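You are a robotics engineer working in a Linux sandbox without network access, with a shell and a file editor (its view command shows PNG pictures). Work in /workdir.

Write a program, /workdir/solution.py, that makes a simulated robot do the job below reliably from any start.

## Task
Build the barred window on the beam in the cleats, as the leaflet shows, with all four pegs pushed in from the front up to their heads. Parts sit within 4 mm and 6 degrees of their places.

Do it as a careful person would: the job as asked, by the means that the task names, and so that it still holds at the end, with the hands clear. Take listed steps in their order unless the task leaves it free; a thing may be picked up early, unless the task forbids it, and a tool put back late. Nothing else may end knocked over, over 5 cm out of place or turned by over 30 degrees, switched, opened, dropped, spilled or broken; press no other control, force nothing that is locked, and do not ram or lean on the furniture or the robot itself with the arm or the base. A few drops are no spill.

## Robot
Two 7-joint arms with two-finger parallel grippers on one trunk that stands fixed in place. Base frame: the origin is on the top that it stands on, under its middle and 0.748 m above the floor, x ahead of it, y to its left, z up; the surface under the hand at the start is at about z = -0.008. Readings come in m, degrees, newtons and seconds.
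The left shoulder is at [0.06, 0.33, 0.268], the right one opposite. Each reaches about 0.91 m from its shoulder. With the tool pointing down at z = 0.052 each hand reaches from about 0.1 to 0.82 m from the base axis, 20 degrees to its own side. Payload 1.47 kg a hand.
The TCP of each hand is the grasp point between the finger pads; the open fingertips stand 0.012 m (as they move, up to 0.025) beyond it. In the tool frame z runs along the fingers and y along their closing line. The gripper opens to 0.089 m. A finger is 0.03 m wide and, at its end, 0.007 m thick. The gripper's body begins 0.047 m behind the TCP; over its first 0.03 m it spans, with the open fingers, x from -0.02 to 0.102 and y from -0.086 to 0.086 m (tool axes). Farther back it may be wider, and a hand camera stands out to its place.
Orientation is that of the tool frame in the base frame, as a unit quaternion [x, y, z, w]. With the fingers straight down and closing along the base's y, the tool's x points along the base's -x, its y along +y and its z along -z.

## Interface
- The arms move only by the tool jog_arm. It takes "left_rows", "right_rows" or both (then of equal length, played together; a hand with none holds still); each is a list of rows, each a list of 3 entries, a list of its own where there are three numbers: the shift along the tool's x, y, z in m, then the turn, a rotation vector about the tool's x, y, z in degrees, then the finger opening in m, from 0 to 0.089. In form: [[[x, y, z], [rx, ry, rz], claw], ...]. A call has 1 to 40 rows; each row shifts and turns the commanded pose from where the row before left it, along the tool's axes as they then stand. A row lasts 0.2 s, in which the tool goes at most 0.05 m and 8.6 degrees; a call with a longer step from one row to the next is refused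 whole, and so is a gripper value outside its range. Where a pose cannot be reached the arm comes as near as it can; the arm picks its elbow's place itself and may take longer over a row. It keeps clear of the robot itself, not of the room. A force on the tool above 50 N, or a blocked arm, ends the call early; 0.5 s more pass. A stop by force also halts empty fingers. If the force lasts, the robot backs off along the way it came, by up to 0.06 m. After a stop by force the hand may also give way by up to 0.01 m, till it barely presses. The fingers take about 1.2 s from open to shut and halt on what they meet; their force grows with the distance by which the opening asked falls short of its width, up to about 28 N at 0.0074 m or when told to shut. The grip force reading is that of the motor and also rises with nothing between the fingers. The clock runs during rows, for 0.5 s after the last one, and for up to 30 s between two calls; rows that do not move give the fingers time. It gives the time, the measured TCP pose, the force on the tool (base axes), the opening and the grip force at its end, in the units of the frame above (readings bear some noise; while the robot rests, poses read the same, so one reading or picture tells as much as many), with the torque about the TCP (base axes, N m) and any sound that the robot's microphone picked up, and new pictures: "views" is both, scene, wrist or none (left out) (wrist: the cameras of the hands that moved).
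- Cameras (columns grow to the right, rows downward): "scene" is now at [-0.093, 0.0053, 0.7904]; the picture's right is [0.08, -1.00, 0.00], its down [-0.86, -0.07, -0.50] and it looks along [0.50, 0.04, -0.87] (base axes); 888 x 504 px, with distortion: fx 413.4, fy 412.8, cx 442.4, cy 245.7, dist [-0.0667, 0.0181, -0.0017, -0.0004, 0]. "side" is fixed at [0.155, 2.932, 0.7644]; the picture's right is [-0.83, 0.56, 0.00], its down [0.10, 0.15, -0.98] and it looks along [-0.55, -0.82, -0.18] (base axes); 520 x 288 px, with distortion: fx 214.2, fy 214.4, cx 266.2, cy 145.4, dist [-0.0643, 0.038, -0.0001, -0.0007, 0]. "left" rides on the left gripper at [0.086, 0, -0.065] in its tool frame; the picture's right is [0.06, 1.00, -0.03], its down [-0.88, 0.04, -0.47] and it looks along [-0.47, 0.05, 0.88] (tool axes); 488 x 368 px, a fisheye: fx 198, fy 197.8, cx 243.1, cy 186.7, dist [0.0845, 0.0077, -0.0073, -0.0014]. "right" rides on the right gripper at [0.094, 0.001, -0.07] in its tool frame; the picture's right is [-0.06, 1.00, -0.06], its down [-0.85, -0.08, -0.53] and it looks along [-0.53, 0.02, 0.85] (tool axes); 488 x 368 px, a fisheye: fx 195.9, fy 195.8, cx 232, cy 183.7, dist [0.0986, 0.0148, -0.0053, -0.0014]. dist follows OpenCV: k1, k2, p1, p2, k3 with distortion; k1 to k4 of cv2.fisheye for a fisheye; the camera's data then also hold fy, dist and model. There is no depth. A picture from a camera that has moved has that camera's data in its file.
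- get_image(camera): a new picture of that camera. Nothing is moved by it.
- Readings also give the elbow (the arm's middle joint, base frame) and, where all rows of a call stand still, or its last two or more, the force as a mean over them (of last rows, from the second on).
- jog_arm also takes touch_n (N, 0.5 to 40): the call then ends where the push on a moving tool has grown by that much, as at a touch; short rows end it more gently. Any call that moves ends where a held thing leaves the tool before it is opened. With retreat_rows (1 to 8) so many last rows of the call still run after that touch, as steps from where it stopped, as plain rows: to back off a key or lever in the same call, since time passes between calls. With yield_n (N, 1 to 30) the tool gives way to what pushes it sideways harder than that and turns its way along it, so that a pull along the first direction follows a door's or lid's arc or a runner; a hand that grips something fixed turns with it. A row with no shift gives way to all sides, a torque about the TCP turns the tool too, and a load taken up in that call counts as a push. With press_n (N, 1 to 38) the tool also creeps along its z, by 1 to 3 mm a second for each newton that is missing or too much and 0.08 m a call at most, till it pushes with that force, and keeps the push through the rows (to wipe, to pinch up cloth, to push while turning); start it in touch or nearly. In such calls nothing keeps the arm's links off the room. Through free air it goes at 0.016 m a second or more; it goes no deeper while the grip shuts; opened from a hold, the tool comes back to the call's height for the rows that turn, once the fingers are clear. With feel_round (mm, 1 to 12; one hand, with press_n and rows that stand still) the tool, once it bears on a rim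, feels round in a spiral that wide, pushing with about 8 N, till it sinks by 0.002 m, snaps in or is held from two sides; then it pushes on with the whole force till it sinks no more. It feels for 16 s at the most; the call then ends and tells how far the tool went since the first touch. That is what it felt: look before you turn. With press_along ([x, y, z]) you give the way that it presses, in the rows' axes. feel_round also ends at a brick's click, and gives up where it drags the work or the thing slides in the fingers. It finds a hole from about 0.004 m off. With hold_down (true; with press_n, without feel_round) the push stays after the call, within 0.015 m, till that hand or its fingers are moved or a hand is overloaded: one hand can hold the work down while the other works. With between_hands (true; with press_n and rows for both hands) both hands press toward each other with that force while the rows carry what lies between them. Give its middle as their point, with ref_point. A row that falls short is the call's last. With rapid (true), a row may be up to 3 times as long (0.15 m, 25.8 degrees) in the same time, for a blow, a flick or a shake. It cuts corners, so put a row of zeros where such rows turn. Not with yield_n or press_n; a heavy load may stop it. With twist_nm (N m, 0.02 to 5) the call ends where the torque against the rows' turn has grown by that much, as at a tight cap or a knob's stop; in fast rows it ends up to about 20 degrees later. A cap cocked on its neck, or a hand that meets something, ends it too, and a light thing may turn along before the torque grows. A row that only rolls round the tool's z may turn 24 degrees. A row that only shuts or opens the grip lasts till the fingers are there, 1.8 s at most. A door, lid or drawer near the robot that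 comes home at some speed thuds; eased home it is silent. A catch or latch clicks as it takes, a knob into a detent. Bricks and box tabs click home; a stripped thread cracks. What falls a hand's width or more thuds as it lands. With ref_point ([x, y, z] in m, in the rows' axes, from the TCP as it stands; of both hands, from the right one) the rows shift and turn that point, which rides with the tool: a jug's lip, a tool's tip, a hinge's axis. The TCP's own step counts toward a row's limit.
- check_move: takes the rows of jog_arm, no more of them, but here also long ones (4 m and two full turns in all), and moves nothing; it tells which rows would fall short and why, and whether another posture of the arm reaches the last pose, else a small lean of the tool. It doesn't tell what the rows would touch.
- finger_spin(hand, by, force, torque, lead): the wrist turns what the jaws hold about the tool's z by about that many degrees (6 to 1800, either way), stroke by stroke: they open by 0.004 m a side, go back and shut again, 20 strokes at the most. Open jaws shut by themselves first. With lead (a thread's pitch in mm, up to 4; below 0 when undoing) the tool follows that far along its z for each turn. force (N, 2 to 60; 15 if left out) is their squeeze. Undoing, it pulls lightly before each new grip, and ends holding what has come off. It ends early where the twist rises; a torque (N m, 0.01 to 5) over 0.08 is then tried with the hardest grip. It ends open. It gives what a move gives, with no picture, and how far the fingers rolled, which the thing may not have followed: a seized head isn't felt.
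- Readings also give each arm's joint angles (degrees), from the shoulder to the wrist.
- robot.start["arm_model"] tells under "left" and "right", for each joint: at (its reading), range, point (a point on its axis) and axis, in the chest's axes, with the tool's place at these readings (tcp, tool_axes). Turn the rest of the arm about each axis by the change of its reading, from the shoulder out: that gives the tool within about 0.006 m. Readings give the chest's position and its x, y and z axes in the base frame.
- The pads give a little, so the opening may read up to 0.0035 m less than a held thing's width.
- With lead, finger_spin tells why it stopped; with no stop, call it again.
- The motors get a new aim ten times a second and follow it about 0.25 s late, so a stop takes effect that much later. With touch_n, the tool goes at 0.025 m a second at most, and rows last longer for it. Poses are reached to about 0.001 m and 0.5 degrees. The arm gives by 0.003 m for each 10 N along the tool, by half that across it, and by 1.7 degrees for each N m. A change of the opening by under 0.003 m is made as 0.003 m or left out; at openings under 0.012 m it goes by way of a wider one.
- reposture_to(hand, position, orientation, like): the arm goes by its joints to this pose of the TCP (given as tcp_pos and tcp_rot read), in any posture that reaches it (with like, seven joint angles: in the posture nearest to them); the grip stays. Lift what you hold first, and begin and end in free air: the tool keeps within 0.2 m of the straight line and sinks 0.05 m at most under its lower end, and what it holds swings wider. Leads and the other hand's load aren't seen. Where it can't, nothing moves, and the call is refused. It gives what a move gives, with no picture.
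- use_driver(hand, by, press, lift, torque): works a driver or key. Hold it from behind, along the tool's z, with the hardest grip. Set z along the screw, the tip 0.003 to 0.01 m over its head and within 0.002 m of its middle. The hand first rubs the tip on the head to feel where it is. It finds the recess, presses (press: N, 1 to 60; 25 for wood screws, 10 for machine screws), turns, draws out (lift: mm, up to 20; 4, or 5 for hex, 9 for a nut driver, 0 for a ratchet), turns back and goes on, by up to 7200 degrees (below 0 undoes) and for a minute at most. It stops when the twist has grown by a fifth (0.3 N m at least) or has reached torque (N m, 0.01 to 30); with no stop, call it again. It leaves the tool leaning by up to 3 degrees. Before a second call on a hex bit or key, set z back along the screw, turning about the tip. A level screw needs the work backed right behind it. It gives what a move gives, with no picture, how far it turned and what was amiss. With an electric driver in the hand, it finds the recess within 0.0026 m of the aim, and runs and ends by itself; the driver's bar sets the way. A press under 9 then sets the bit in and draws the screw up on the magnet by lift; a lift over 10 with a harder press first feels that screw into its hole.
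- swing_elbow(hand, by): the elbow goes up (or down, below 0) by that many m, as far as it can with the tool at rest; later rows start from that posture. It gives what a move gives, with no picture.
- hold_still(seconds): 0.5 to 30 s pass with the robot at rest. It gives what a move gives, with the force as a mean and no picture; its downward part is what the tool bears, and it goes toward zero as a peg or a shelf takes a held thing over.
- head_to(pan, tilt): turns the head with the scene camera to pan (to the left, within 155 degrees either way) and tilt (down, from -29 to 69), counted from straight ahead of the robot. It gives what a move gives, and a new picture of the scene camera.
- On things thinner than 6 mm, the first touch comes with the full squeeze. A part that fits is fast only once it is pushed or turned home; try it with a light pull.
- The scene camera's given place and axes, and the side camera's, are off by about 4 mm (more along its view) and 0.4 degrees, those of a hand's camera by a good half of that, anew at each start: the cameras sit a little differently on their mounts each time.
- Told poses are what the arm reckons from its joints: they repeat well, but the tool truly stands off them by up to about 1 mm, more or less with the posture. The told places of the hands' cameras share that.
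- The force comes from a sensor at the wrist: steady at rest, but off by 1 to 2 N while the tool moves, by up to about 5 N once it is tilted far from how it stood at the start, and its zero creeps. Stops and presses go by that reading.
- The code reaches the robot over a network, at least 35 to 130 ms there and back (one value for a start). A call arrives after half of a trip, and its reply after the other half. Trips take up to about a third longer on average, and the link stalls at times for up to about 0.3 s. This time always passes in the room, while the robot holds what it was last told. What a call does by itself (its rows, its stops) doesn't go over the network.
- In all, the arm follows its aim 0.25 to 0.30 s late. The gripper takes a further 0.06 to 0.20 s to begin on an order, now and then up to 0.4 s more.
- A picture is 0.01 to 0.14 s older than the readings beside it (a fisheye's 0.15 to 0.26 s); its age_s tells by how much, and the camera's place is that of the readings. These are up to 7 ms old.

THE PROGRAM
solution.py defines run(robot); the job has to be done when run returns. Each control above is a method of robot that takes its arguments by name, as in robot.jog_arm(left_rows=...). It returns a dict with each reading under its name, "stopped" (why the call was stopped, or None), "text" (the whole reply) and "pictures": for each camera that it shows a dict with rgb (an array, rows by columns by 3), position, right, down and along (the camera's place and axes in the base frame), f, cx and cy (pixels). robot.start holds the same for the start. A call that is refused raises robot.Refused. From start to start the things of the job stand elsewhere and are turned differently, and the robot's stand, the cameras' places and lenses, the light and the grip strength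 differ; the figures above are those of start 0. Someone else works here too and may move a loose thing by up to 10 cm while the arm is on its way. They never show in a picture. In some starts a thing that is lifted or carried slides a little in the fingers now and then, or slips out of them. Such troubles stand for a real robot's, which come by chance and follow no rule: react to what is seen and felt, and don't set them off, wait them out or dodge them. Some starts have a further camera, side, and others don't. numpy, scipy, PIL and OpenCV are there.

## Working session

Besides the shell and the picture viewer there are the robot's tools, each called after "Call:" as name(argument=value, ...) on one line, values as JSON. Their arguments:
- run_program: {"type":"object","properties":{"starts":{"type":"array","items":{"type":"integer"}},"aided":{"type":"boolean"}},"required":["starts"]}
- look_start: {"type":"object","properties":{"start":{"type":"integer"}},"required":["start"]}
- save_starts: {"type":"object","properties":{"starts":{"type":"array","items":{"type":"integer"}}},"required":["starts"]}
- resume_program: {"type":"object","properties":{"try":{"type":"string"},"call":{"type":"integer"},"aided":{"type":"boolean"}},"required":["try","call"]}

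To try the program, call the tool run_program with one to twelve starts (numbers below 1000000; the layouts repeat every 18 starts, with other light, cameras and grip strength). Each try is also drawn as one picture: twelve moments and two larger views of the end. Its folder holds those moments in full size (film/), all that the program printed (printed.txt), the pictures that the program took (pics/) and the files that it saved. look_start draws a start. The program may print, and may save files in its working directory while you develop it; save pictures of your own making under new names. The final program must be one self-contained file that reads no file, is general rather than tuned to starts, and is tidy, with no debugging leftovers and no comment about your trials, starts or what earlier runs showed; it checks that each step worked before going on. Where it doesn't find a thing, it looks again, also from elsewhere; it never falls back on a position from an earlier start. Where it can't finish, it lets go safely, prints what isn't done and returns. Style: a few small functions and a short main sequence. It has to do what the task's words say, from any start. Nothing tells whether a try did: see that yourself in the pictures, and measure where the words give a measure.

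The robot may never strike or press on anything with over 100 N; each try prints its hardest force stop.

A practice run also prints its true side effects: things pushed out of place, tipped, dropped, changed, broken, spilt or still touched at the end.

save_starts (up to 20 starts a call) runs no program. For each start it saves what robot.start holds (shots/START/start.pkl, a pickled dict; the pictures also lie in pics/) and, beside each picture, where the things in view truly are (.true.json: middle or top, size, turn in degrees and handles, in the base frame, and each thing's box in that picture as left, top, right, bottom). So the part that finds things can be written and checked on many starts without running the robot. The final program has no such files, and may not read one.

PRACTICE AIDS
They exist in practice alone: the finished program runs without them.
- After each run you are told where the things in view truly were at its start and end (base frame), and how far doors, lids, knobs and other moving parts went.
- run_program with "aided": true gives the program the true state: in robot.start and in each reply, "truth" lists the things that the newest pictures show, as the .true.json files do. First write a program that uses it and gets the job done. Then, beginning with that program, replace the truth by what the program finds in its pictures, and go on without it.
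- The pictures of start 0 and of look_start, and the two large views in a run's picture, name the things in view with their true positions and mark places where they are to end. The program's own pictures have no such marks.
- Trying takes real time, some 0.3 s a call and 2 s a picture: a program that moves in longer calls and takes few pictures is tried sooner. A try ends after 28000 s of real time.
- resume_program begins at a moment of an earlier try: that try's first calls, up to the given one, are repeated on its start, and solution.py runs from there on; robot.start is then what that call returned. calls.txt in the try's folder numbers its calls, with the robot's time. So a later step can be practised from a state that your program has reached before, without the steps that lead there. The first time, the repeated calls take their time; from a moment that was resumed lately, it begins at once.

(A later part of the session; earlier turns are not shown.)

Call:
run_program(starts=[30,31,2,9])

```text
start 30: the program ran to its end; ended at 106 s after 70 calls; force stops 0; side effects: none; picture: runs/013_start30/film.png
truly, at the start (base frame, m): teak window post middle [0.423, -0.196, 0.102], turned -6.0 degrees; teak window post middle [0.561, -0.289, 0.017], turned 109.0 degrees; grey window bar middle [0.185, 0.395, 0.097], turned 31.0 degrees; grey window bar middle [0.247, 0.409, 0.097], turned 9.0 degrees; grey window bar middle [0.309, 0.422, 0.097], turned -34.0 degrees; grey window bar middle [0.199, 0.329, 0.097], turned 77.0 degrees; grey window bar middle [0.261, 0.342, 0.097], turned 57.0 degrees; grey window bar middle [0.323, 0.355, 0.097], turned -174.0 degrees; black bar collar middle [0.294, -0.26, 0.021], turned -47.0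 degrees; black bar collar middle [0.26, -0.103, 0.021], turned 91.0 degrees; black tie strap middle [0.451, 0.22, 0.016], turned 108.0 degrees; black bar collar middle [0.16, -0.373, 0.012], turned 17.0 degrees; black bar collar middle [0.406, -0.361, 0.021], turned 139.0 degrees; black tie strap middle [0.515, -0.066, 0.016], turned -75.0 degrees; teak top beam middle [0.424, 0.051, 0.019], turned 100.0 degrees; bamboo peg middle [0.222, 0.118, 0.007], turned -83.0 degrees
truly, at the end (base frame, m): teak window post middle [0.423, -0.196, 0.102], turned -6.0 degrees; teak window post middle [0.561, -0.289, 0.017], turned 109.0 degrees; grey window bar middle [0.185, 0.395, 0.097], turned 31.0 degrees; grey window bar middle [0.247, 0.409, 0.097], turned 9.0 degrees; grey window bar middle [0.309, 0.422, 0.097], turned -34.0 degrees; grey window bar middle [0.199, 0.329, 0.097], turned 77.0 degrees; grey window bar middle [0.261, 0.342, 0.097], turned 57.0 degrees; grey window bar middle [0.323, 0.355, 0.097], turned -174.0 degrees; black bar collar middle [0.294, -0.26, 0.021], turned -47.0 degrees; black bar collar middle [0.26, -0.103, 0.021], turned 91.0 degrees; black tie strap middle [0.451, 0.22, 0.016], turned 108.0 degrees; black bar collar middle [0.16, -0.373, 0.012], turned 17.0 degrees; black bar collar middle [0.406, -0.361, 0.021], turned 139.0 degrees; black tie strap middle [0.515, -0.066, 0.016], turned -75.0 degrees; teak top beam middle [0.424, 0.051, 0.019], turned 100.0 degrees; bamboo peg middle [0.222, 0.118, 0.007], turned -83.0 degrees
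~~~~~^^^^^^^^^^^^^^^^^^^^^^
  File "solution.py", line 1391, in persist
    if action(site, *arguments, 0.4 * attempt):
       ~~~~~~^^^^^^^^^^^^^^^^^^^^^^^^^^^^^^^^^
  File "solution.py", line 1364, in clear_top_beam
    logplan(site, plan)
    ~~~~~~~^^^^^^^^^^^^
  File "solution.py", line 1467, in logplan
    "toolx", (W @ p.place.seat @ p.give)[:3, 0].round(1), "rel %.0f" % (p.release * 1000), np.degrees(p.q_take).round(), np.degrees(p.q_give).round())
                                                                        ^^^^^^^^^
AttributeError: 'Plan' object has no attribute 'release'

calls 70 robot 106s real 126s cpu 33s

start 31: the program ran to its end; ended at 106 s after 84 calls; force stops 0; side effects: none; picture: runs/013_start31/film.png
truly, at the start (base frame, m): teak window post middle [0.378, -0.187, 0.1], turned 20.0 degrees; teak window post middle [0.42, -0.308, 0.1], turned -53.0 degrees; grey window bar middle [0.316, 0.427, 0.095], turned -161.0 degrees; grey window bar middle [0.377, 0.421, 0.095], turned -30.0 degrees; grey window bar middle [0.438, 0.414, 0.095], turned 152.0 degrees; grey window bar middle [0.309, 0.362, 0.095], turned -140.0 degrees; grey window bar middle [0.37, 0.355, 0.095], turned 148.0 degrees; grey window bar middle [0.431, 0.349, 0.095], turned 51.0 degrees; black bar collar middle [0.112, -0.12, 0.013], turned -4.0 degrees; black bar collar middle [0.214, -0.106, 0.021], turned -131.0 degrees; black tie strap middle [0.508, 0.184, 0.016], turned 86.0 degrees; black bar collar middle [0.229, -0.331, 0.021], turned -146.0 degrees; black bar collar middle [0.287, -0.275, 0.021], turned 80.0 degrees; black tie strap middle [0.481, -0.1, 0.016], turned -98.0 degrees; teak top beam middle [0.417, 0.061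, 0.019], turned 87.0 degrees; bamboo peg middle [0.278, 0.156, 0.008], turned -93.0 degrees
truly, at the end (base frame, m): teak window post middle [0.378, -0.187, 0.1], turned 20.0 degrees; teak window post middle [0.42, -0.308, 0.1], turned -53.0 degrees; grey window bar middle [0.316, 0.427, 0.095], turned -161.0 degrees; grey window bar middle [0.377, 0.421, 0.095], turned -30.0 degrees; grey window bar middle [0.438, 0.414, 0.095], turned 152.0 degrees; grey window bar middle [0.309, 0.362, 0.095], turned -140.0 degrees; grey window bar middle [0.37, 0.355, 0.095], turned 148.0 degrees; grey window bar middle [0.431, 0.349, 0.095], turned 51.0 degrees; black tie strap middle [0.508, 0.184, 0.016], turned 86.0 degrees; black tie strap middle [0.481, -0.1, 0.016], turned -98.0 degrees; teak top beam middle [0.417, 0.061, 0.019], turned 87.0 degrees; bamboo peg middle [0.278, 0.156, 0.008], turned -93.0 degrees; bamboo peg middle [0.267, 0.1, 0.008], turned -141.0 degrees; bamboo peg middle [0.273, 0.042, 0.008], turned -52.0 degrees; bamboo peg middle [0.258, -0.011, 0.008], turned -89.0 degrees; teak bottom beam middle [0.339, 0.059, 0.019], turned -96.0 degrees
~~~~~^^^^^^^^^^^^^^^^^^^^^^
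  File "solution.py", line 1391, in persist
    if action(site, *arguments, 0.4 * attempt):
       ~~~~~~^^^^^^^^^^^^^^^^^^^^^^^^^^^^^^^^^
  File "solution.py", line 1364, in clear_top_beam
    logplan(site, plan)
    ~~~~~~~^^^^^^^^^^^^
  File "solution.py", line 1467, in logplan
    "toolx", (W @ p.place.seat @ p.give)[:3, 0].round(1), "rel %.0f" % (p.release * 1000), np.degrees(p.q_take).round(), np.degrees(p.q_give).round())
                                                                        ^^^^^^^^^
AttributeError: 'Plan' object has no attribute 'release'

calls 84 robot 106s real 131s cpu 37s

start 2: the program ran to its end; ended at 102 s after 75 calls; force stops 0; side effects: none; picture: runs/013_start2/film.png
truly, at the start (base frame, m): teak window post middle [0.632, -0.382, 0.017], turned -165.0 degrees; teak window post middle [0.369, -0.624, 0.015], turned 102.0 degrees; grey window bar middle [0.213, 0.168, 0.094], turned 120.0 degrees; grey window bar middle [0.271, 0.183, 0.094], turned -12.0 degrees; grey window bar middle [0.329, 0.198, 0.094], turned -158.0 degrees; grey window bar middle [0.229, 0.105, 0.094], turned -68.0 degrees; grey window bar middle [0.287, 0.12, 0.094], turned -99.0 degrees; grey window bar middle [0.345, 0.135, 0.094], turned 156.0 degrees; black bar collar middle [0.236, -0.386, 0.014], turned -61.0 degrees; black bar collar middle [0.369, -0.394, 0.022], turned -76.0 degrees; black tie strap middle [0.476, 0.012, 0.018], turned -84.0 degrees; black bar collar middle [0.409, -0.548, 0.022], turned -127.0 degrees; black bar collar middle [0.459, -0.511, 0.022], turned 158.0 degrees; black tie strap middle [0.541, -0.259, 0.018], turned 105.0 degrees; teak top beam middle [0.442, -0.131, 0.02], turned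 103.0 degrees; bamboo peg middle [0.272, -0.091, 0.009], turned -88.0 degrees
truly, at the end (base frame, m): teak window post middle [0.632, -0.382, 0.017], turned -165.0 degrees; teak window post middle [0.369, -0.624, 0.015], turned 102.0 degrees; grey window bar middle [0.213, 0.168, 0.094], turned 120.0 degrees; grey window bar middle [0.271, 0.183, 0.094], turned -12.0 degrees; grey window bar middle [0.329, 0.198, 0.094], turned -158.0 degrees; grey window bar middle [0.229, 0.105, 0.094], turned -68.0 degrees; grey window bar middle [0.287, 0.12, 0.094], turned -99.0 degrees; grey window bar middle [0.345, 0.135, 0.094], turned 156.0 degrees; black bar collar middle [0.236, -0.386, 0.014], turned -61.0 degrees; black bar collar middle [0.369, -0.394, 0.022], turned -76.0 degrees; black tie strap middle [0.476, 0.012, 0.018], turned -84.0 degrees; black bar collar middle [0.409, -0.548, 0.022], turned -127.0 degrees; black bar collar middle [0.459, -0.511, 0.022], turned 158.0 degrees; black tie strap middle [0.541, -0.259, 0.018], turned 105.0 degrees; teak top beam middle [0.442, -0.131, 0.02], turned 103.0 degrees; bamboo peg middle [0.272, -0.091, 0.009], turned -88.0 degrees
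~~~~~^^^^^^^^^^^^^^^^^^^^^^
  File "solution.py", line 1391, in persist
    if action(site, *arguments, 0.4 * attempt):
       ~~~~~~^^^^^^^^^^^^^^^^^^^^^^^^^^^^^^^^^
  File "solution.py", line 1364, in clear_top_beam
    logplan(site, plan)
    ~~~~~~~^^^^^^^^^^^^
  File "solution.py", line 1467, in logplan
    "toolx", (W @ p.place.seat @ p.give)[:3, 0].round(1), "rel %.0f" % (p.release * 1000), np.degrees(p.q_take).round(), np.degrees(p.q_give).round())
                                                                        ^^^^^^^^^
AttributeError: 'Plan' object has no attribute 'release'

calls 75 robot 102s real 136s cpu 43s

start 9: the program ran to its end; ended at 98 s after 78 calls; force stops 0; side effects: none; picture: runs/013_start9/film.png
truly, at the start (base frame, m): teak window post middle [0.555, -0.537, 0.112], turned -37.0 degrees; teak window post middle [0.565, -0.628, 0.112], turned -97.0 degrees; grey window bar middle [0.196, 0.119, 0.107], turned 175.0 degrees; grey window bar middle [0.259, 0.134, 0.107], turned 56.0 degrees; grey window bar middle [0.322, 0.149, 0.107], turned 144.0 degrees; grey window bar middle [0.212, 0.051, 0.107], turned -96.0 degrees; grey window bar middle [0.275, 0.066, 0.107], turned -93.0 degrees; grey window bar middle [0.338, 0.081, 0.107], turned -24.0 degrees; black bar collar middle [0.303, -0.434, 0.029], turned 107.0 degrees; black bar collar middle [0.326, -0.378, 0.029], turned 1.0 degrees; black tie strap middle [0.47, -0.048, 0.024], turned -58.0 degrees; black bar collar middle [0.386, -0.636, 0.029], turned 8.0 degrees; black bar collar middle [0.325, -0.632, 0.029], turned 42.0 degrees; black tie strap middle [0.545, -0.348, 0.024], turned -72.0 degrees; teak top beam middle [0.441,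 -0.221, 0.027], turned 106.0 degrees; bamboo peg middle [0.246, -0.18, 0.015], turned -36.0 degrees
truly, at the end (base frame, m): teak window post middle [0.555, -0.537, 0.112], turned -37.0 degrees; teak window post middle [0.565, -0.628, 0.112], turned -97.0 degrees; grey window bar middle [0.196, 0.119, 0.107], turned 175.0 degrees; grey window bar middle [0.259, 0.134, 0.107], turned 56.0 degrees; grey window bar middle [0.322, 0.149, 0.107], turned 144.0 degrees; grey window bar middle [0.212, 0.051, 0.107], turned -96.0 degrees; grey window bar middle [0.275, 0.066, 0.107], turned -93.0 degrees; grey window bar middle [0.338, 0.081, 0.107], turned -24.0 degrees; black bar collar middle [0.303, -0.434, 0.029], turned 107.0 degrees; black bar collar middle [0.326, -0.378, 0.029], turned 1.0 degrees; black tie strap middle [0.47, -0.048, 0.024], turned -58.0 degrees; black bar collar middle [0.386, -0.636, 0.029], turned 8.0 degrees; black bar collar middle [0.325, -0.632, 0.029], turned 42.0 degrees; black tie strap middle [0.545, -0.348, 0.024], turned -72.0 degrees; teak top beam middle [0.441, -0.221, 0.027], turned 106.0 degrees; bamboo peg middle [0.246, -0.18, 0.015], turned -36.0 degrees
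~~~~~^^^^^^^^^^^^^^^^^^^^^^
  File "solution.py", line 1391, in persist
    if action(site, *arguments, 0.4 * attempt):
       ~~~~~~^^^^^^^^^^^^^^^^^^^^^^^^^^^^^^^^^
  File "solution.py", line 1364, in clear_top_beam
    logplan(site, plan)
    ~~~~~~~^^^^^^^^^^^^
  File "solution.py", line 1467, in logplan
    "toolx", (W @ p.place.seat @ p.give)[:3, 0].round(1), "rel %.0f" % (p.release * 1000), np.degrees(p.q_take).round(), np.degrees(p.q_give).round())
                                                                        ^^^^^^^^^
AttributeError: 'Plan' object has no attribute 'release'

calls 78 robot 98s real 109s cpu 28s
```

```bash
cd /workdir && wc -l src/*.py dev/* 2>/dev/null; cat dev/hook.py; cat dev/build.sh; cat dev/resume.sh
```

```text
  131 src/a_geom.py
   78 src/b_kin.py
  159 src/c_shapes.py
  245 src/d_vision.py
  109 src/e_arm.py
  171 src/f_site.py
  128 src/g_survey.py
  117 src/h_plan.py
  177 src/i_work.py
   96 src/k_main.py
   37 dev/arm0.py
   58 dev/base.py
    3 dev/build.sh
   82 dev/hook.py
   37 dev/lib.py
   61 dev/meas.py
   16 dev/mont.py
    7 dev/resume.sh
    7 dev/show.py
   22 dev/survey_run.py
   30 dev/truth.py
   31 dev/v0.py
 1802 total


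# ================= dev hook (not part of the final program)
import pickle, time, traceback, sys
np.set_printoptions(precision=4, suppress=True, linewidth=200)
_LOG = open("log.txt", "w", buffering=1)
_S = {"n": 0, "t": 0.0, "site": None, "truth": {}}
def log(*a): print(" ".join(" ".join(map(str, ("[%d %.0fs]" % (_S["n"], _S["t"]), *a))).split()).replace("[ ", "[").replace(" ]", "]"), file=_LOG)
class _Spy:
    def __init__(s, r): s.r = r; s.start = r.start; s.Refused = r.Refused
    def __getattr__(s, name):
        f = getattr(s.r, name)
        def call(**k):
            try: d = f(**k)
            except s.r.Refused as e:
                _S["n"] += 1; log(name, "REFUSED", e); raise
            _S["n"] += 1; _S["t"] = d.get("time_s", _S["t"]); _S["last"] = d
            for p in d.get("pictures", {}).values(): p["n"] = _S["n"]
            if d.get("truth"): _S["truth"][_S["n"]] = d["truth"]
            h = "left" if "left_rows" in k or "left" in (k.get("hand"), k.get("camera")) else "right"
            known = ('left_', 'right_', 'time_s', 'chest', 'head pan', 'left joints allow', 'right joints allow', 'truth', 'stops so far')
            extra = [l[:260] for l in d["text"].split("\n") if not l.startswith(known)]
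            opts = {a: (np.round(b, 3).tolist() if isinstance(b, (list, float)) else b) for a, b in k.items() if not a.endswith("rows") and a not in ("hand", "camera", "position", "orientation", "like")}
            if name == "check_move":
                if "fall short" in " ".join(d) or _S["n"] < 5: log("  check", h, extra)
            elif name == "get_image": log("  pic", h)
            else:
                T = pose(d[h + "_tcp_pos"], Rotation.from_quat(d[h + "_tcp_rot"]).as_matrix())
                site = _S["site"]
                W = site.beam.pose if site and site.beam else np.eye(4)
                T = inverse(W) @ T; G = inverse(W) @ _S.get("goal", W)
                extra = [e for e in extra if not e.startswith("stopped in row")]
                log("  " + name[:3], h, len(k.get(h + "_rows", [])), opts or "", "p", (T[:3, 3] * 1000).round(1), "t%.0f" % lean(-T[:3, 2]), "e", ((T - G)[:3, 3] * 1000).round(1), np.degrees(rotvec(T @ inverse(G))).round(1), "F", (np.array(d[h + "_wrist_force"]) @ W[:3, :3]).round(1),
                    "M", (np.array(d[h + "_wrist_torque"]) @ W[:3, :3]).round(2), "w %.1f" % (1000 * d[h + "_opening"]), "q", np.round(d[h + "_joint angles"]).astype(int), (d["stopped"] or "").replace("the force on the tool changed by as much as was asked; the commanded pose now lies on the row's line, as far along as the tool got", "TOUCH"), extra or "")
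            return d
        return call
def _vdump(v): return dict(picture=v.picture, arm=v.arm.name, hands=v.hands, err=v.arm.camera_error)
_Site_init = Site.__init__
def _init(self, robot): _Site_init(self, robot); _S["site"] = self
Site.__init__ = _init
RESUME = globals().get("RESUME")
def _pd(ps): return [(p.kind, p.pose.tolist(), float(p.scale)) for p in ps]
def save(site):
    st = dict(beam=_pd([site.beam]), loose=_pd(site.loose), built=_pd(site.built), err=[a.camera_error.tolist() for a in site.arms], mount=[a.mount.tolist() for a in site.arms],
              model=_S.setdefault("model", site.arms[0].robot.start.get("arm_model")))
    pickle.dump(st, open("state_%04d.pkl" % _S["n"], "wb")); log("SAVED", len(site.built))
def restore(site):
    if not RESUME: return False
    mk = lambda l: [Part(k, np.array(p), s) for k, p, s in l]
    site.beam, site.loose, site.built, site.keep_out = mk(RESUME["beam"])[0], mk(RESUME["loose"]), mk(RESUME["built"]), NO_BOXES
    for a, e, m in zip(site.arms, RESUME["err"], RESUME["mount"]): a.camera_error, a.mount = np.array(e), np.array(m)
    return True
def logplan(site, p):
    W = inverse(site.beam.pose)
    log("PLAN", p.part.kind, p.arm.name, "cost %.1f" % p.cost, "from", (W @ p.part.pose)[:3, 3].round(3), "to", (W @ p.place.seat)[:3, 3].round(3), "tilts %.0f %.0f" % (lean(-(p.part.pose @ p.take)[:3, 2]), lean(-(p.place.seat @ p.give)[:3, 2])),
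        "toolx", (W @ p.place.seat @ p.give)[:3, 0].round(1), "rel %.0f" % (p.release * 1000), np.degrees(p.q_take).round(), np.degrees(p.q_give).round())
def dump(views, parts, tag="v"):
    vs = [dict(_vdump(v), picture=dict(v.picture, rgb=cv2.imencode(".png", v.picture["rgb"])[1])) for v in views]
    site = _S["site"]
    pickle.dump(dict(views=vs, parts=_pd(parts), all=_pd(site.parts()), tools={a.name: (a.pose, a.hold if a.load else None) for a in site.arms}), open("%s_%04d.pkl" % (tag, _S["n"]), "wb"))
def note(site, views, parts, arm, load, trials, supports, drift):
    D = inverse(arm.pose) @ load.pose @ inverse(arm.hold)
    log("sight", load.kind, np.round(trials, 2), np.round(supports[1:], 2), "dhold", (D[:3, 3] * 1000).round(1), np.degrees(rotvec(D)).round(1), "drift", (drift @ site.beam.pose[:3, :3] * 1000).round(1))
    dump(views, parts)
def _wrap(name):
    f = getattr(Arm, name)
    def g(self, *a, **k):
        _S["goal"] = a[-1] if name == "move" else self.chain.forward(a[0][None])[0][0]
        return f(self, *a, **k)
    setattr(Arm, name, g)
_wrap("move"); _wrap("reposture")
_run = run
def run(robot):
    t0 = time.time(); c0 = time.process_time()
    spy = _Spy(robot)
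    if RESUME:
        _S["n"] = RESUME["n"]
        spy.start = dict(spy.hold_still(seconds=0.5), arm_model=RESUME["model"], pictures={n: spy.get_image(camera=n)["pictures"][n] for n in ("left", "right")})
    try: _run(spy)
    except Exception: log(traceback.format_exc()); print(traceback.format_exc()[-600:])
    print("calls %d robot %.0fs real %.0fs cpu %.0fs" % (_S["n"], _S["t"], time.time() - t0, time.process_time() - c0))
    if _S["truth"]: pickle.dump(_S["truth"], open("truth.pkl", "wb"))
#!/bin/sh
# build.sh [extra files...] : concatenates the sources (and dev extras) into solution.py
cd /workdir && cat src/*.py "$@" > solution.py && python -m py_compile solution.py && wc -l solution.py
#!/bin/sh
# resume.sh RUN CALL [extra files] : builds solution.py with the state saved at that call
cd /workdir; R=$1; N=$2; shift; shift
python -c "
import pickle,glob,json
d=pickle.load(open(glob.glob('runs/$R*/state_%04d.pkl'%$N)[0],'rb')); d['n']=$N
print('\nRESUME =',json.dumps(d,default=lambda a:a.tolist()))" > tmp/state.py && dev/build.sh "$@" tmp/state.py dev/hook.py
```

```bash
cd /workdir && cat src/a_geom.py src/b_kin.py src/c_shapes.py
```

```text
"""Builds the barred window: posts, bars, collars and straps, top beam, pegs.

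Parts are found by matching edge models to the hand cameras' pictures. Poses are 4x4 matrices in the
base frame. The window's frame lies under the middle of the bottom beam: x to the right along it,
y to the back, z up.
"""
from collections import namedtuple
from contextlib import suppress
from functools import cached_property
from itertools import product

import cv2
import numpy as np
from scipy.ndimage import maximum_filter1d
from scipy.spatial.transform import Rotation

X, Y, Z = np.eye(3)
CORNERS = np.array(list(product((-1.0, 1.0), repeat=3)))
NO_BOXES = np.zeros((0, 4, 4))
RANDOM = np.random.default_rng(0)


class Trouble(Exception):
    """A step did not work as planned."""


class NoWay(Trouble):
    """No free way or reachable pose was found."""


# ---------------------------------------------------------------- poses and boxes

def unit(v):
    return v / (np.sqrt((v * v).sum(-1, keepdims=True)) + 1e-12)


def pose(position=(0, 0, 0), rotation=np.eye(3)):
    position, rotation = np.asarray(position, float), np.asarray(rotation, float)
    out = np.zeros(np.broadcast_shapes(position.shape[:-1], rotation.shape[:-2]) + (4, 4))
    out[..., :3, :3], out[..., :3, 3], out[..., 3, 3] = rotation, position, 1
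    return out


def shift(x=0.0, y=0.0, z=0.0):
    return pose((x, y, z))


def turn(axis, degrees):
    return pose(rotation=Rotation.from_rotvec(np.multiply.outer(np.radians(degrees), axis)).as_matrix())


def twist(v):
    """The pose made of a shift v[:3] and a rotation vector v[3:]."""
    return pose(v[..., :3], Rotation.from_rotvec(v[..., 3:].reshape(-1, 3)).as_matrix().reshape(*v.shape[:-1], 3, 3))


def inverse(T):
    R = np.swapaxes(T[..., :3, :3], -1, -2)
    return pose(-(R @ T[..., :3, 3:])[..., 0], R)


def tidy(T):
    """The same pose without the rounding errors in its rotation."""
    return pose(T[:3, 3], Rotation.from_matrix(T[:3, :3]).as_matrix())


def carry(T, points):
    return points @ np.swapaxes(T[..., :3, :3], -1, -2) + T[..., None, :3, 3]


def rotvec(R):
    return Rotation.from_matrix(R[..., :3, :3]).as_rotvec()


def apart(A, B):
    """Distance in m and angle in degrees between two poses."""
    return np.linalg.norm(A[:3, 3] - B[:3, 3]), np.degrees(np.linalg.norm(rotvec(inverse(A) @ B)))


def lean(axis):
    """Degrees between a direction and straight up."""
    return np.degrees(np.arccos(np.clip(axis[..., 2], -1, 1)))


def densify(way, step=0.045, angle=8.0):
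    """Evenly spaced poses along a way, without its first one."""
    out = []
    for A, B in zip(way, way[1:]):
        distance, degrees = apart(A, B)
        count = int(max(distance / step, degrees / angle)) + 1
        share = np.arange(1, count + 1)[:, None] / count
        out.append(pose(A[:3, 3] + share * (B[:3, 3] - A[:3, 3]),
                        A[:3, :3] @ Rotation.from_rotvec(share * rotvec(inverse(A) @ B)).as_matrix()))
    return np.concatenate(out)


def box(x, y, z):
    """A box with these spans, as the matrix that maps the cube from -1 to 1 onto it."""
    spans = np.array([x, y, z], float)
    return pose(spans.mean(1), np.diag(np.abs(spans[:, 1] - spans[:, 0]) / 2))


def box_parts(boxes):
    half = np.linalg.norm(boxes[..., :3, :3], axis=-2)
    return boxes[..., :3, 3], boxes[..., :3, :3] / half[..., None, :], half


def clearance(groups, fixed, enough=0.03):
    """For each group of boxes, its least gap to the fixed boxes, by separating axes."""
    ca, Ra, ha = box_parts(groups.reshape(-1, 4, 4))
    cb, Rb, hb = box_parts(fixed)
    reach_a, reach_b = (np.abs(Ra) @ ha[..., None])[..., 0], (np.abs(Rb) @ hb[..., None])[..., 0]
    i, j = np.nonzero((np.abs(ca[:, None] - cb) - reach_a[:, None] - reach_b).max(-1) < enough)
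    A, B = Ra[i].transpose(0, 2, 1), Rb[j].transpose(0, 2, 1)
    crossed = np.cross(A[:, :, None], B[:, None]).reshape(-1, 9, 3) + 1e-6 * Z
    axes = np.concatenate([A, B, unit(crossed)], 1)
    gaps = (np.abs(axes @ (cb[j] - ca[i])[..., None]) - np.abs(axes @ Ra[i]) @ ha[i][..., None]
            - np.abs(axes @ Rb[j]) @ hb[j][..., None]).max((1, 2), initial=-1)
    least = np.full(len(groups), enough)
    np.minimum.at(least, i // groups.shape[1], gaps)
    return least


def hidden(eye, points, boxes, slack=0.002):
    """Which points lie behind one of the boxes, as seen from the eye."""
    to_cube = np.linalg.inv(boxes)[:, :3].astype(np.float32)
    origin, ray = to_cube @ np.float32([*eye, 1])[:, None], to_cube[..., :3] @ np.float32(points - eye).T + 1e-9
    low, high = (-1 - origin) / ray, (1 - origin) / ray
    enter, leave = np.minimum(low, high).max(1), np.maximum(low, high).min(1)
    end = 1 - slack / np.linalg.norm(points - eye, axis=1)
    return ((enter < leave) & (enter > 0) & (enter < end)).any(0)


# ---------------------------------------------------------------- arm kinematics

class Chain:
    """Kinematics of one arm, for many postures at once (angles in radians)."""

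    def __init__(self, model, chest):
        self.rest = np.radians(model["at"])
        self.low, self.high = np.radians(model["range"]).T
        self.points = carry(chest, np.array(model["point"]))
        self.axes = unit(np.array(model["axis"])) @ chest[:3, :3].T
        self.tool = chest @ tidy(pose(model["tcp"], np.transpose(model["tool_axes"])))
        self.shoulder = self.points[0]

    def forward(self, q):
        """The tool's poses, and a point on each joint's axis with that axis."""
        T, points, axes = np.tile(np.eye(4), (len(q), 1, 1)), [], []
        for point, axis, angle in zip(self.points, self.axes, (q - self.rest).T):
            points.append(T[:, :3, :3] @ point + T[:, :3, 3])
            axes.append(T[:, :3, :3] @ axis)
            R = Rotation.from_rotvec(angle[:, None] * axis).as_matrix()
            T = T @ pose(point - R @ point, R)
        return T @ self.tool, np.stack(points, 1), np.stack(axes, 1)

    def boxes(self, q):
        """Boxes round the upper arm, the forearm and the wrist."""
        _, points, axes = self.forward(q)
        start, end, across = points[:, [1, 3, 5]], points[:, [3, 5, 6]], axes[:, [3, 3, 5]]
        start[:, 0] += 0.4 * (end - start)[:, 0]
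        along, (wide, deep) = unit(end - start), np.array([[0.11, 0.08, 0.05], [0.065, 0.06, 0.04]])[..., None]
        return pose((start + end) / 2, np.stack(
            [wide * across, deep * np.cross(along, across), (end - start) / 2 + 0.8 * deep * along], -1))

    def strain(self, q):
        """How awkward postures are: joints near their ends, the elbow swung out or stretched."""
        room = np.minimum(q - self.low, self.high - q)
        return ((np.maximum(0, 1 - room / 0.4) ** 2).sum(-1) + 0.5 * q[..., 2] ** 2 + 0.05 * q[..., 4] ** 2
                + np.maximum(0, 1 - (q[..., 3] - 0.4) / 0.5) ** 2)

    def solve(self, q, goals, rounds, relax=0.0):
        """Damped least-squares steps toward the goals; gives the postures and how far they miss."""
        low, high = self.low + 0.06, self.high - 0.06
        for left in range(rounds, -1, -1):
            T, points, axes = self.forward(q)
            error = np.hstack([goals[..., :3, 3] - T[:, :3, 3], 0.25 * rotvec(goals @ inverse(T))])
            if not left:
                return q, np.linalg.norm(error, axis=1)
            J = np.concatenate([np.cross(axes, T[:, None, :3, 3] - points), 0.25 * axes], 2).transpose(0, 2, 1)
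            wish = np.zeros_like(q)
            if relax and left > 4:
                slope = (self.strain(q[:, None] + 1e-3 * np.eye(7)) - self.strain(q)[:, None]) / 1e-3
                wish = np.clip(-relax * slope, -0.2, 0.2)
            for _ in range(2):
                rest = error[..., None] - J @ wish[..., None]
                step = wish + (J.transpose(0, 2, 1) @ np.linalg.solve(
                    J @ J.transpose(0, 2, 1) + 1e-4 * np.eye(6), rest))[..., 0]
                J = J * ~(((q <= low) & (step < 0)) | ((q >= high) & (step > 0)))[:, None]
            q = np.clip(q + step / np.maximum(1, np.abs(step).max(1, keepdims=True) / 0.4), low, high)

    def postures(self, goals):
        """For each goal, easy postures with the wrist wound either way, and their strain (inf: no reach)."""
        away = goals[:, :3, 3] - 0.25 * goals[:, :3, 2] - self.shoulder
        seeds = np.tile(np.radians([0.0, -10, 0, 110, 0, 70, 0]), (len(goals), 2, 1))
        seeds[..., 0] = (np.arctan2(away[:, 1], away[:, 0]) * np.sign(self.axes[0, 2]))[:, None]
        seeds[..., 6] = np.radians([-100, 100])
        q, miss = self.solve(seeds.reshape(-1, 7), np.repeat(goals, 2, 0), 26, relax=0.25)
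        return q.reshape(-1, 2, 7), np.where(miss < 0.001, self.strain(q), np.inf).reshape(-1, 2)

    def follow(self, q, way):
        """The postures along a way from posture q, or None where the arm would fall short."""
        trail = [q[None]]
        for goal in densify(way, 0.05, 12):
            q, miss = self.solve(trail[-1], goal, 3)
            if miss[0] > 0.002:
                return None
            trail.append(q)
        return np.concatenate(trail)


# ---------------------------------------------------------------- the kit
# An edge sample is a row of: point, tangent, the normals of its two faces, and a radius. With a radius,
# the point lies on the axis of a round thing and stands for that thing's outline.

def samples(points, tangents, face_a, face_b, radius=0.0):
    columns = np.broadcast_arrays(points, tangents, face_a, face_b)
    return np.column_stack([*columns, np.broadcast_to(radius, len(points))])


def line(a, b, face_a, face_b, radius=0.0):
    a, b = np.array(a, float), np.array(b, float)
    count = int(np.sqrt(np.linalg.norm(b - a)) * 30) + 1
    return samples(a + (np.arange(count)[:, None] + 0.5) / count * (b - a), unit(b - a), face_a, face_b, radius)


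def block_edges(solid):
    centre, _, half = box_parts(solid)
    rows = []
    for (u, v, w), i, j in product([(X, Y, Z), (Y, Z, X), (Z, X, Y)], SIDES, SIDES):
        middle = centre + half * (i * v + j * w)
        rows.append(line(middle - half * u, middle + half * u, i * v, j * w))
    return np.vstack(rows)


def rod_edges(a, b, radius):
    return np.vstack([line(a, b, 0 * X, 0 * X, side * radius) for side in SIDES])


def ring_edges(centre, normal, radius, hole=True, count=10):
    angles = (np.arange(count)[:, None] + 0.5) * 2 * np.pi / count
    radial = np.cos(angles) * X + np.sin(angles) * np.cross(normal, X)
    return samples(centre + radius * radial, np.cross(normal, radial), normal, normal if hole else radial)


def oblong_edges(centre, normal, x, y):
    corners = [centre + i * x * X + j * y * Y for i, j in ((1, 1), (-1, 1), (-1, -1), (1, -1))]
    return np.vstack([line(a, b, normal, normal) for a, b in zip(corners, corners[1:] + corners[:1])])


SIDES = (-1, 1)
BAR_X = 0.043 * (np.arange(6) - 2.5)
POST_X = 0.165


def beam_shape(half, face, back):
    """A beam with its holes in the face at this height."""
    solid, out = box((-half, half), (-0.025, 0.025), (face, back)), np.sign(face - back) * Z
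    edges = [block_edges(solid)] + [ring_edges(x * X + face * Z, out, 0.006) for x in BAR_X]
    edges += [oblong_edges(i * POST_X * X + face * Z, out, 0.0127, 0.0087) for i in SIDES]
    edges += [ring_edges(i * POST_X * X + j * 0.025 * Y + face * Z - 0.016 * out, j * Y, 0.0042)
              for i, j in product(SIDES, SIDES)]
    return edges, [solid]


def post_shape():
    solids = [box((-0.018, 0.018), (-0.025, 0.025), (-0.075, 0.075))]
    solids += [box((-0.0125, 0.0125), (-0.0085, 0.0085), (k * 0.075, k * 0.105)) for k in SIDES]
    edges = [block_edges(solids[0])] + [oblong_edges(k * 0.105 * Z, k * Z, 0.0103, 0.0063) for k in SIDES]
    edges += [line((i * 0.0125, j * 0.0085, k * 0.076), (i * 0.0125, j * 0.0085, k * 0.101), i * X, j * Y)
              for i, j, k in product(SIDES, repeat=3)]
    edges += [ring_edges(j * 0.0085 * Y + k * 0.091 * Z, j * Y, 0.0044, count=6) for j, k in product(SIDES, SIDES)]
    return edges, solids


def bar_shape():
    edges = [rod_edges(0 * Z, k * 0.092 * Z, 0.006) for k in SIDES]
    edges += [ring_edges(k * 0.096 * Z, k * Z, 0.004, hole=False, count=16) for k in SIDES]
    return edges, [box((-0.006, 0.006), (-0.006, 0.006), (-0.096, 0.096))]


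def collar_shape():
    edges = [rod_edges(-0.022 * Z, 0.022 * Z, 0.01)]
    edges += [ring_edges(k * 0.022 * Z, k * Z, 0.01, hole=False, count=14) for k in SIDES]
    edges += [ring_edges(k * 0.022 * Z, k * Z, 0.007, count=6) for k in SIDES]
    return edges, [box((-0.01, 0.01), (-0.01, 0.01), (-0.022, 0.022))]


def strap_shape():
    solid = box((-0.128, 0.128), (-0.0125, 0.0125), (-0.003, 0.003))
    return [block_edges(solid)] + [ring_edges(x * X + k * 0.003 * Z, k * Z, 0.0068)
                                   for x, k in product(BAR_X, SIDES)], [solid]


def peg_shape():
    solids = [box(*[(-0.008, 0.008)] * 3), box((-0.004, 0.004), (0.008, 0.056), (-0.004, 0.004))]
    return [block_edges(solids[0]), rod_edges(0.009 * Y, 0.028 * Y, 0.004), rod_edges(0.028 * Y, 0.046 * Y, 0.004),
            rod_edges(0.0505 * Y, 0.0515 * Y, 0.0032)], solids


SHAPES = {kind: (np.vstack(edges), np.array(solids)) for kind, (edges, solids) in {
    "beam": beam_shape(0.225, 0.04, 0), "top beam": beam_shape(0.205, -0.02, 0.02), "post": post_shape(),
    "bar": bar_shape(), "collar": collar_shape(), "strap": strap_shape(), "peg": peg_shape()}.items()}

UPRIGHT, LYING = np.eye(4), turn(Y, 90)
RESTS = {"post": [UPRIGHT, LYING, LYING @ turn(Z, 90)], "bar": [UPRIGHT, LYING], "collar": [UPRIGHT, LYING, LYING],
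         "strap": [UPRIGHT], "top beam": [UPRIGHT], "peg": [turn(Z, 90)]}
TINTS = {  # log of brightness, of red over green and of green over blue, against the bench
    "post": (-0.2, 0.2, 0.15), "top beam": (-0.1, 0.17, 0.15), "bar": (0, -0.14, -0.12), "collar": (-1, -0.1, -0.18),
    "strap": (-0.8, -0.12, -0.2), "peg": (0.4, -0.03, 0.2)}

FLOORS = np.array([box((-1.5, 1.5), (-1, 1), (-0.1, -0.009)), box((-0.437, 0.437), (-0.126, 0.2), (-0.05, 0))])
FURNITURE = np.array(
    [*FLOORS,                                                                                 # bench and board
     box((-1.5, 1.5), (0.48, 0.6), (0, 1)), box((0.785, 0.9), (-1, 1), (0, 1)),               # walls
     box((-0.415, -0.288), (-0.095, 0.095), (0, 0.04)),                                       # bar rack
     box((0.287, 0.422), (0.053, 0.113), (0, 0.028)),                                         # post rack
     box((-0.11, 0.11), (-0.077, -0.067), (0, 0.004))]                                        # peg rail
    + [box((i * 0.205, i * 0.238), (-0.039, 0.039), (0, 0.03)) for i in SIDES]                # cleats
    + [box((i * x, i * (x + 0.01)), (0.147, 0.183), (0, 0.014))                               # strap rests
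       for i, x in product(SIDES, (0.061, 0.23))]
    + [box((x - 0.004, x + 0.004), (y - 0.004, y + 0.004), (0, 0.014))                        # collar pins
       for x, y in product((0.315, 0.385), (-0.015, -0.08))])


def leaflet(middle, half):
    return shift(middle, 0.24) @ turn(X, -27) @ box((-half, half), (0, 0.2), (0, 0.32))[None]


class Part:
    """A part of the kit, at the kit's scale, where it is believed to be."""

    def __init__(self, kind, at, scale):
        self.kind, self.pose, self.scale = kind, at, scale

    @property
    def centre(self):
        return self.pose[:3, 3]

    @property
    def edges(self):
        return SHAPES[self.kind][0] * np.r_[[self.scale] * 3, [1] * 9, self.scale]

    @property
    def solids(self):
        return np.diag([self.scale] * 3 + [1]) @ SHAPES[self.kind][1]

    @property
    def corners(self):
        return carry(self.solids, CORNERS).reshape(-1, 3)

    def spine(self, count):
        """Points along the middle of the part."""
        spans = np.ptp(self.corners, axis=0)
        return np.linspace(self.corners.min(0), self.corners.max(0), 2 * count + 1)[1::2] * (spans == spans.max())

    def moved(self, to):
        return Part(self.kind, to, self.scale)

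    def boxes(self):
        return self.pose @ self.solids

    def cores(self):
        """Boxes just inside the part, which hide what lies behind it."""
        slim = 0.65 if self.kind in ("bar", "collar") else 0.9
        half = box_parts(self.solids)[2]
        return self.boxes() * np.pad(np.where(half > 0.02, 1 - 0.001 / half, slim), ((0, 0), (0, 1)),
                                     constant_values=1)[:, None]
```

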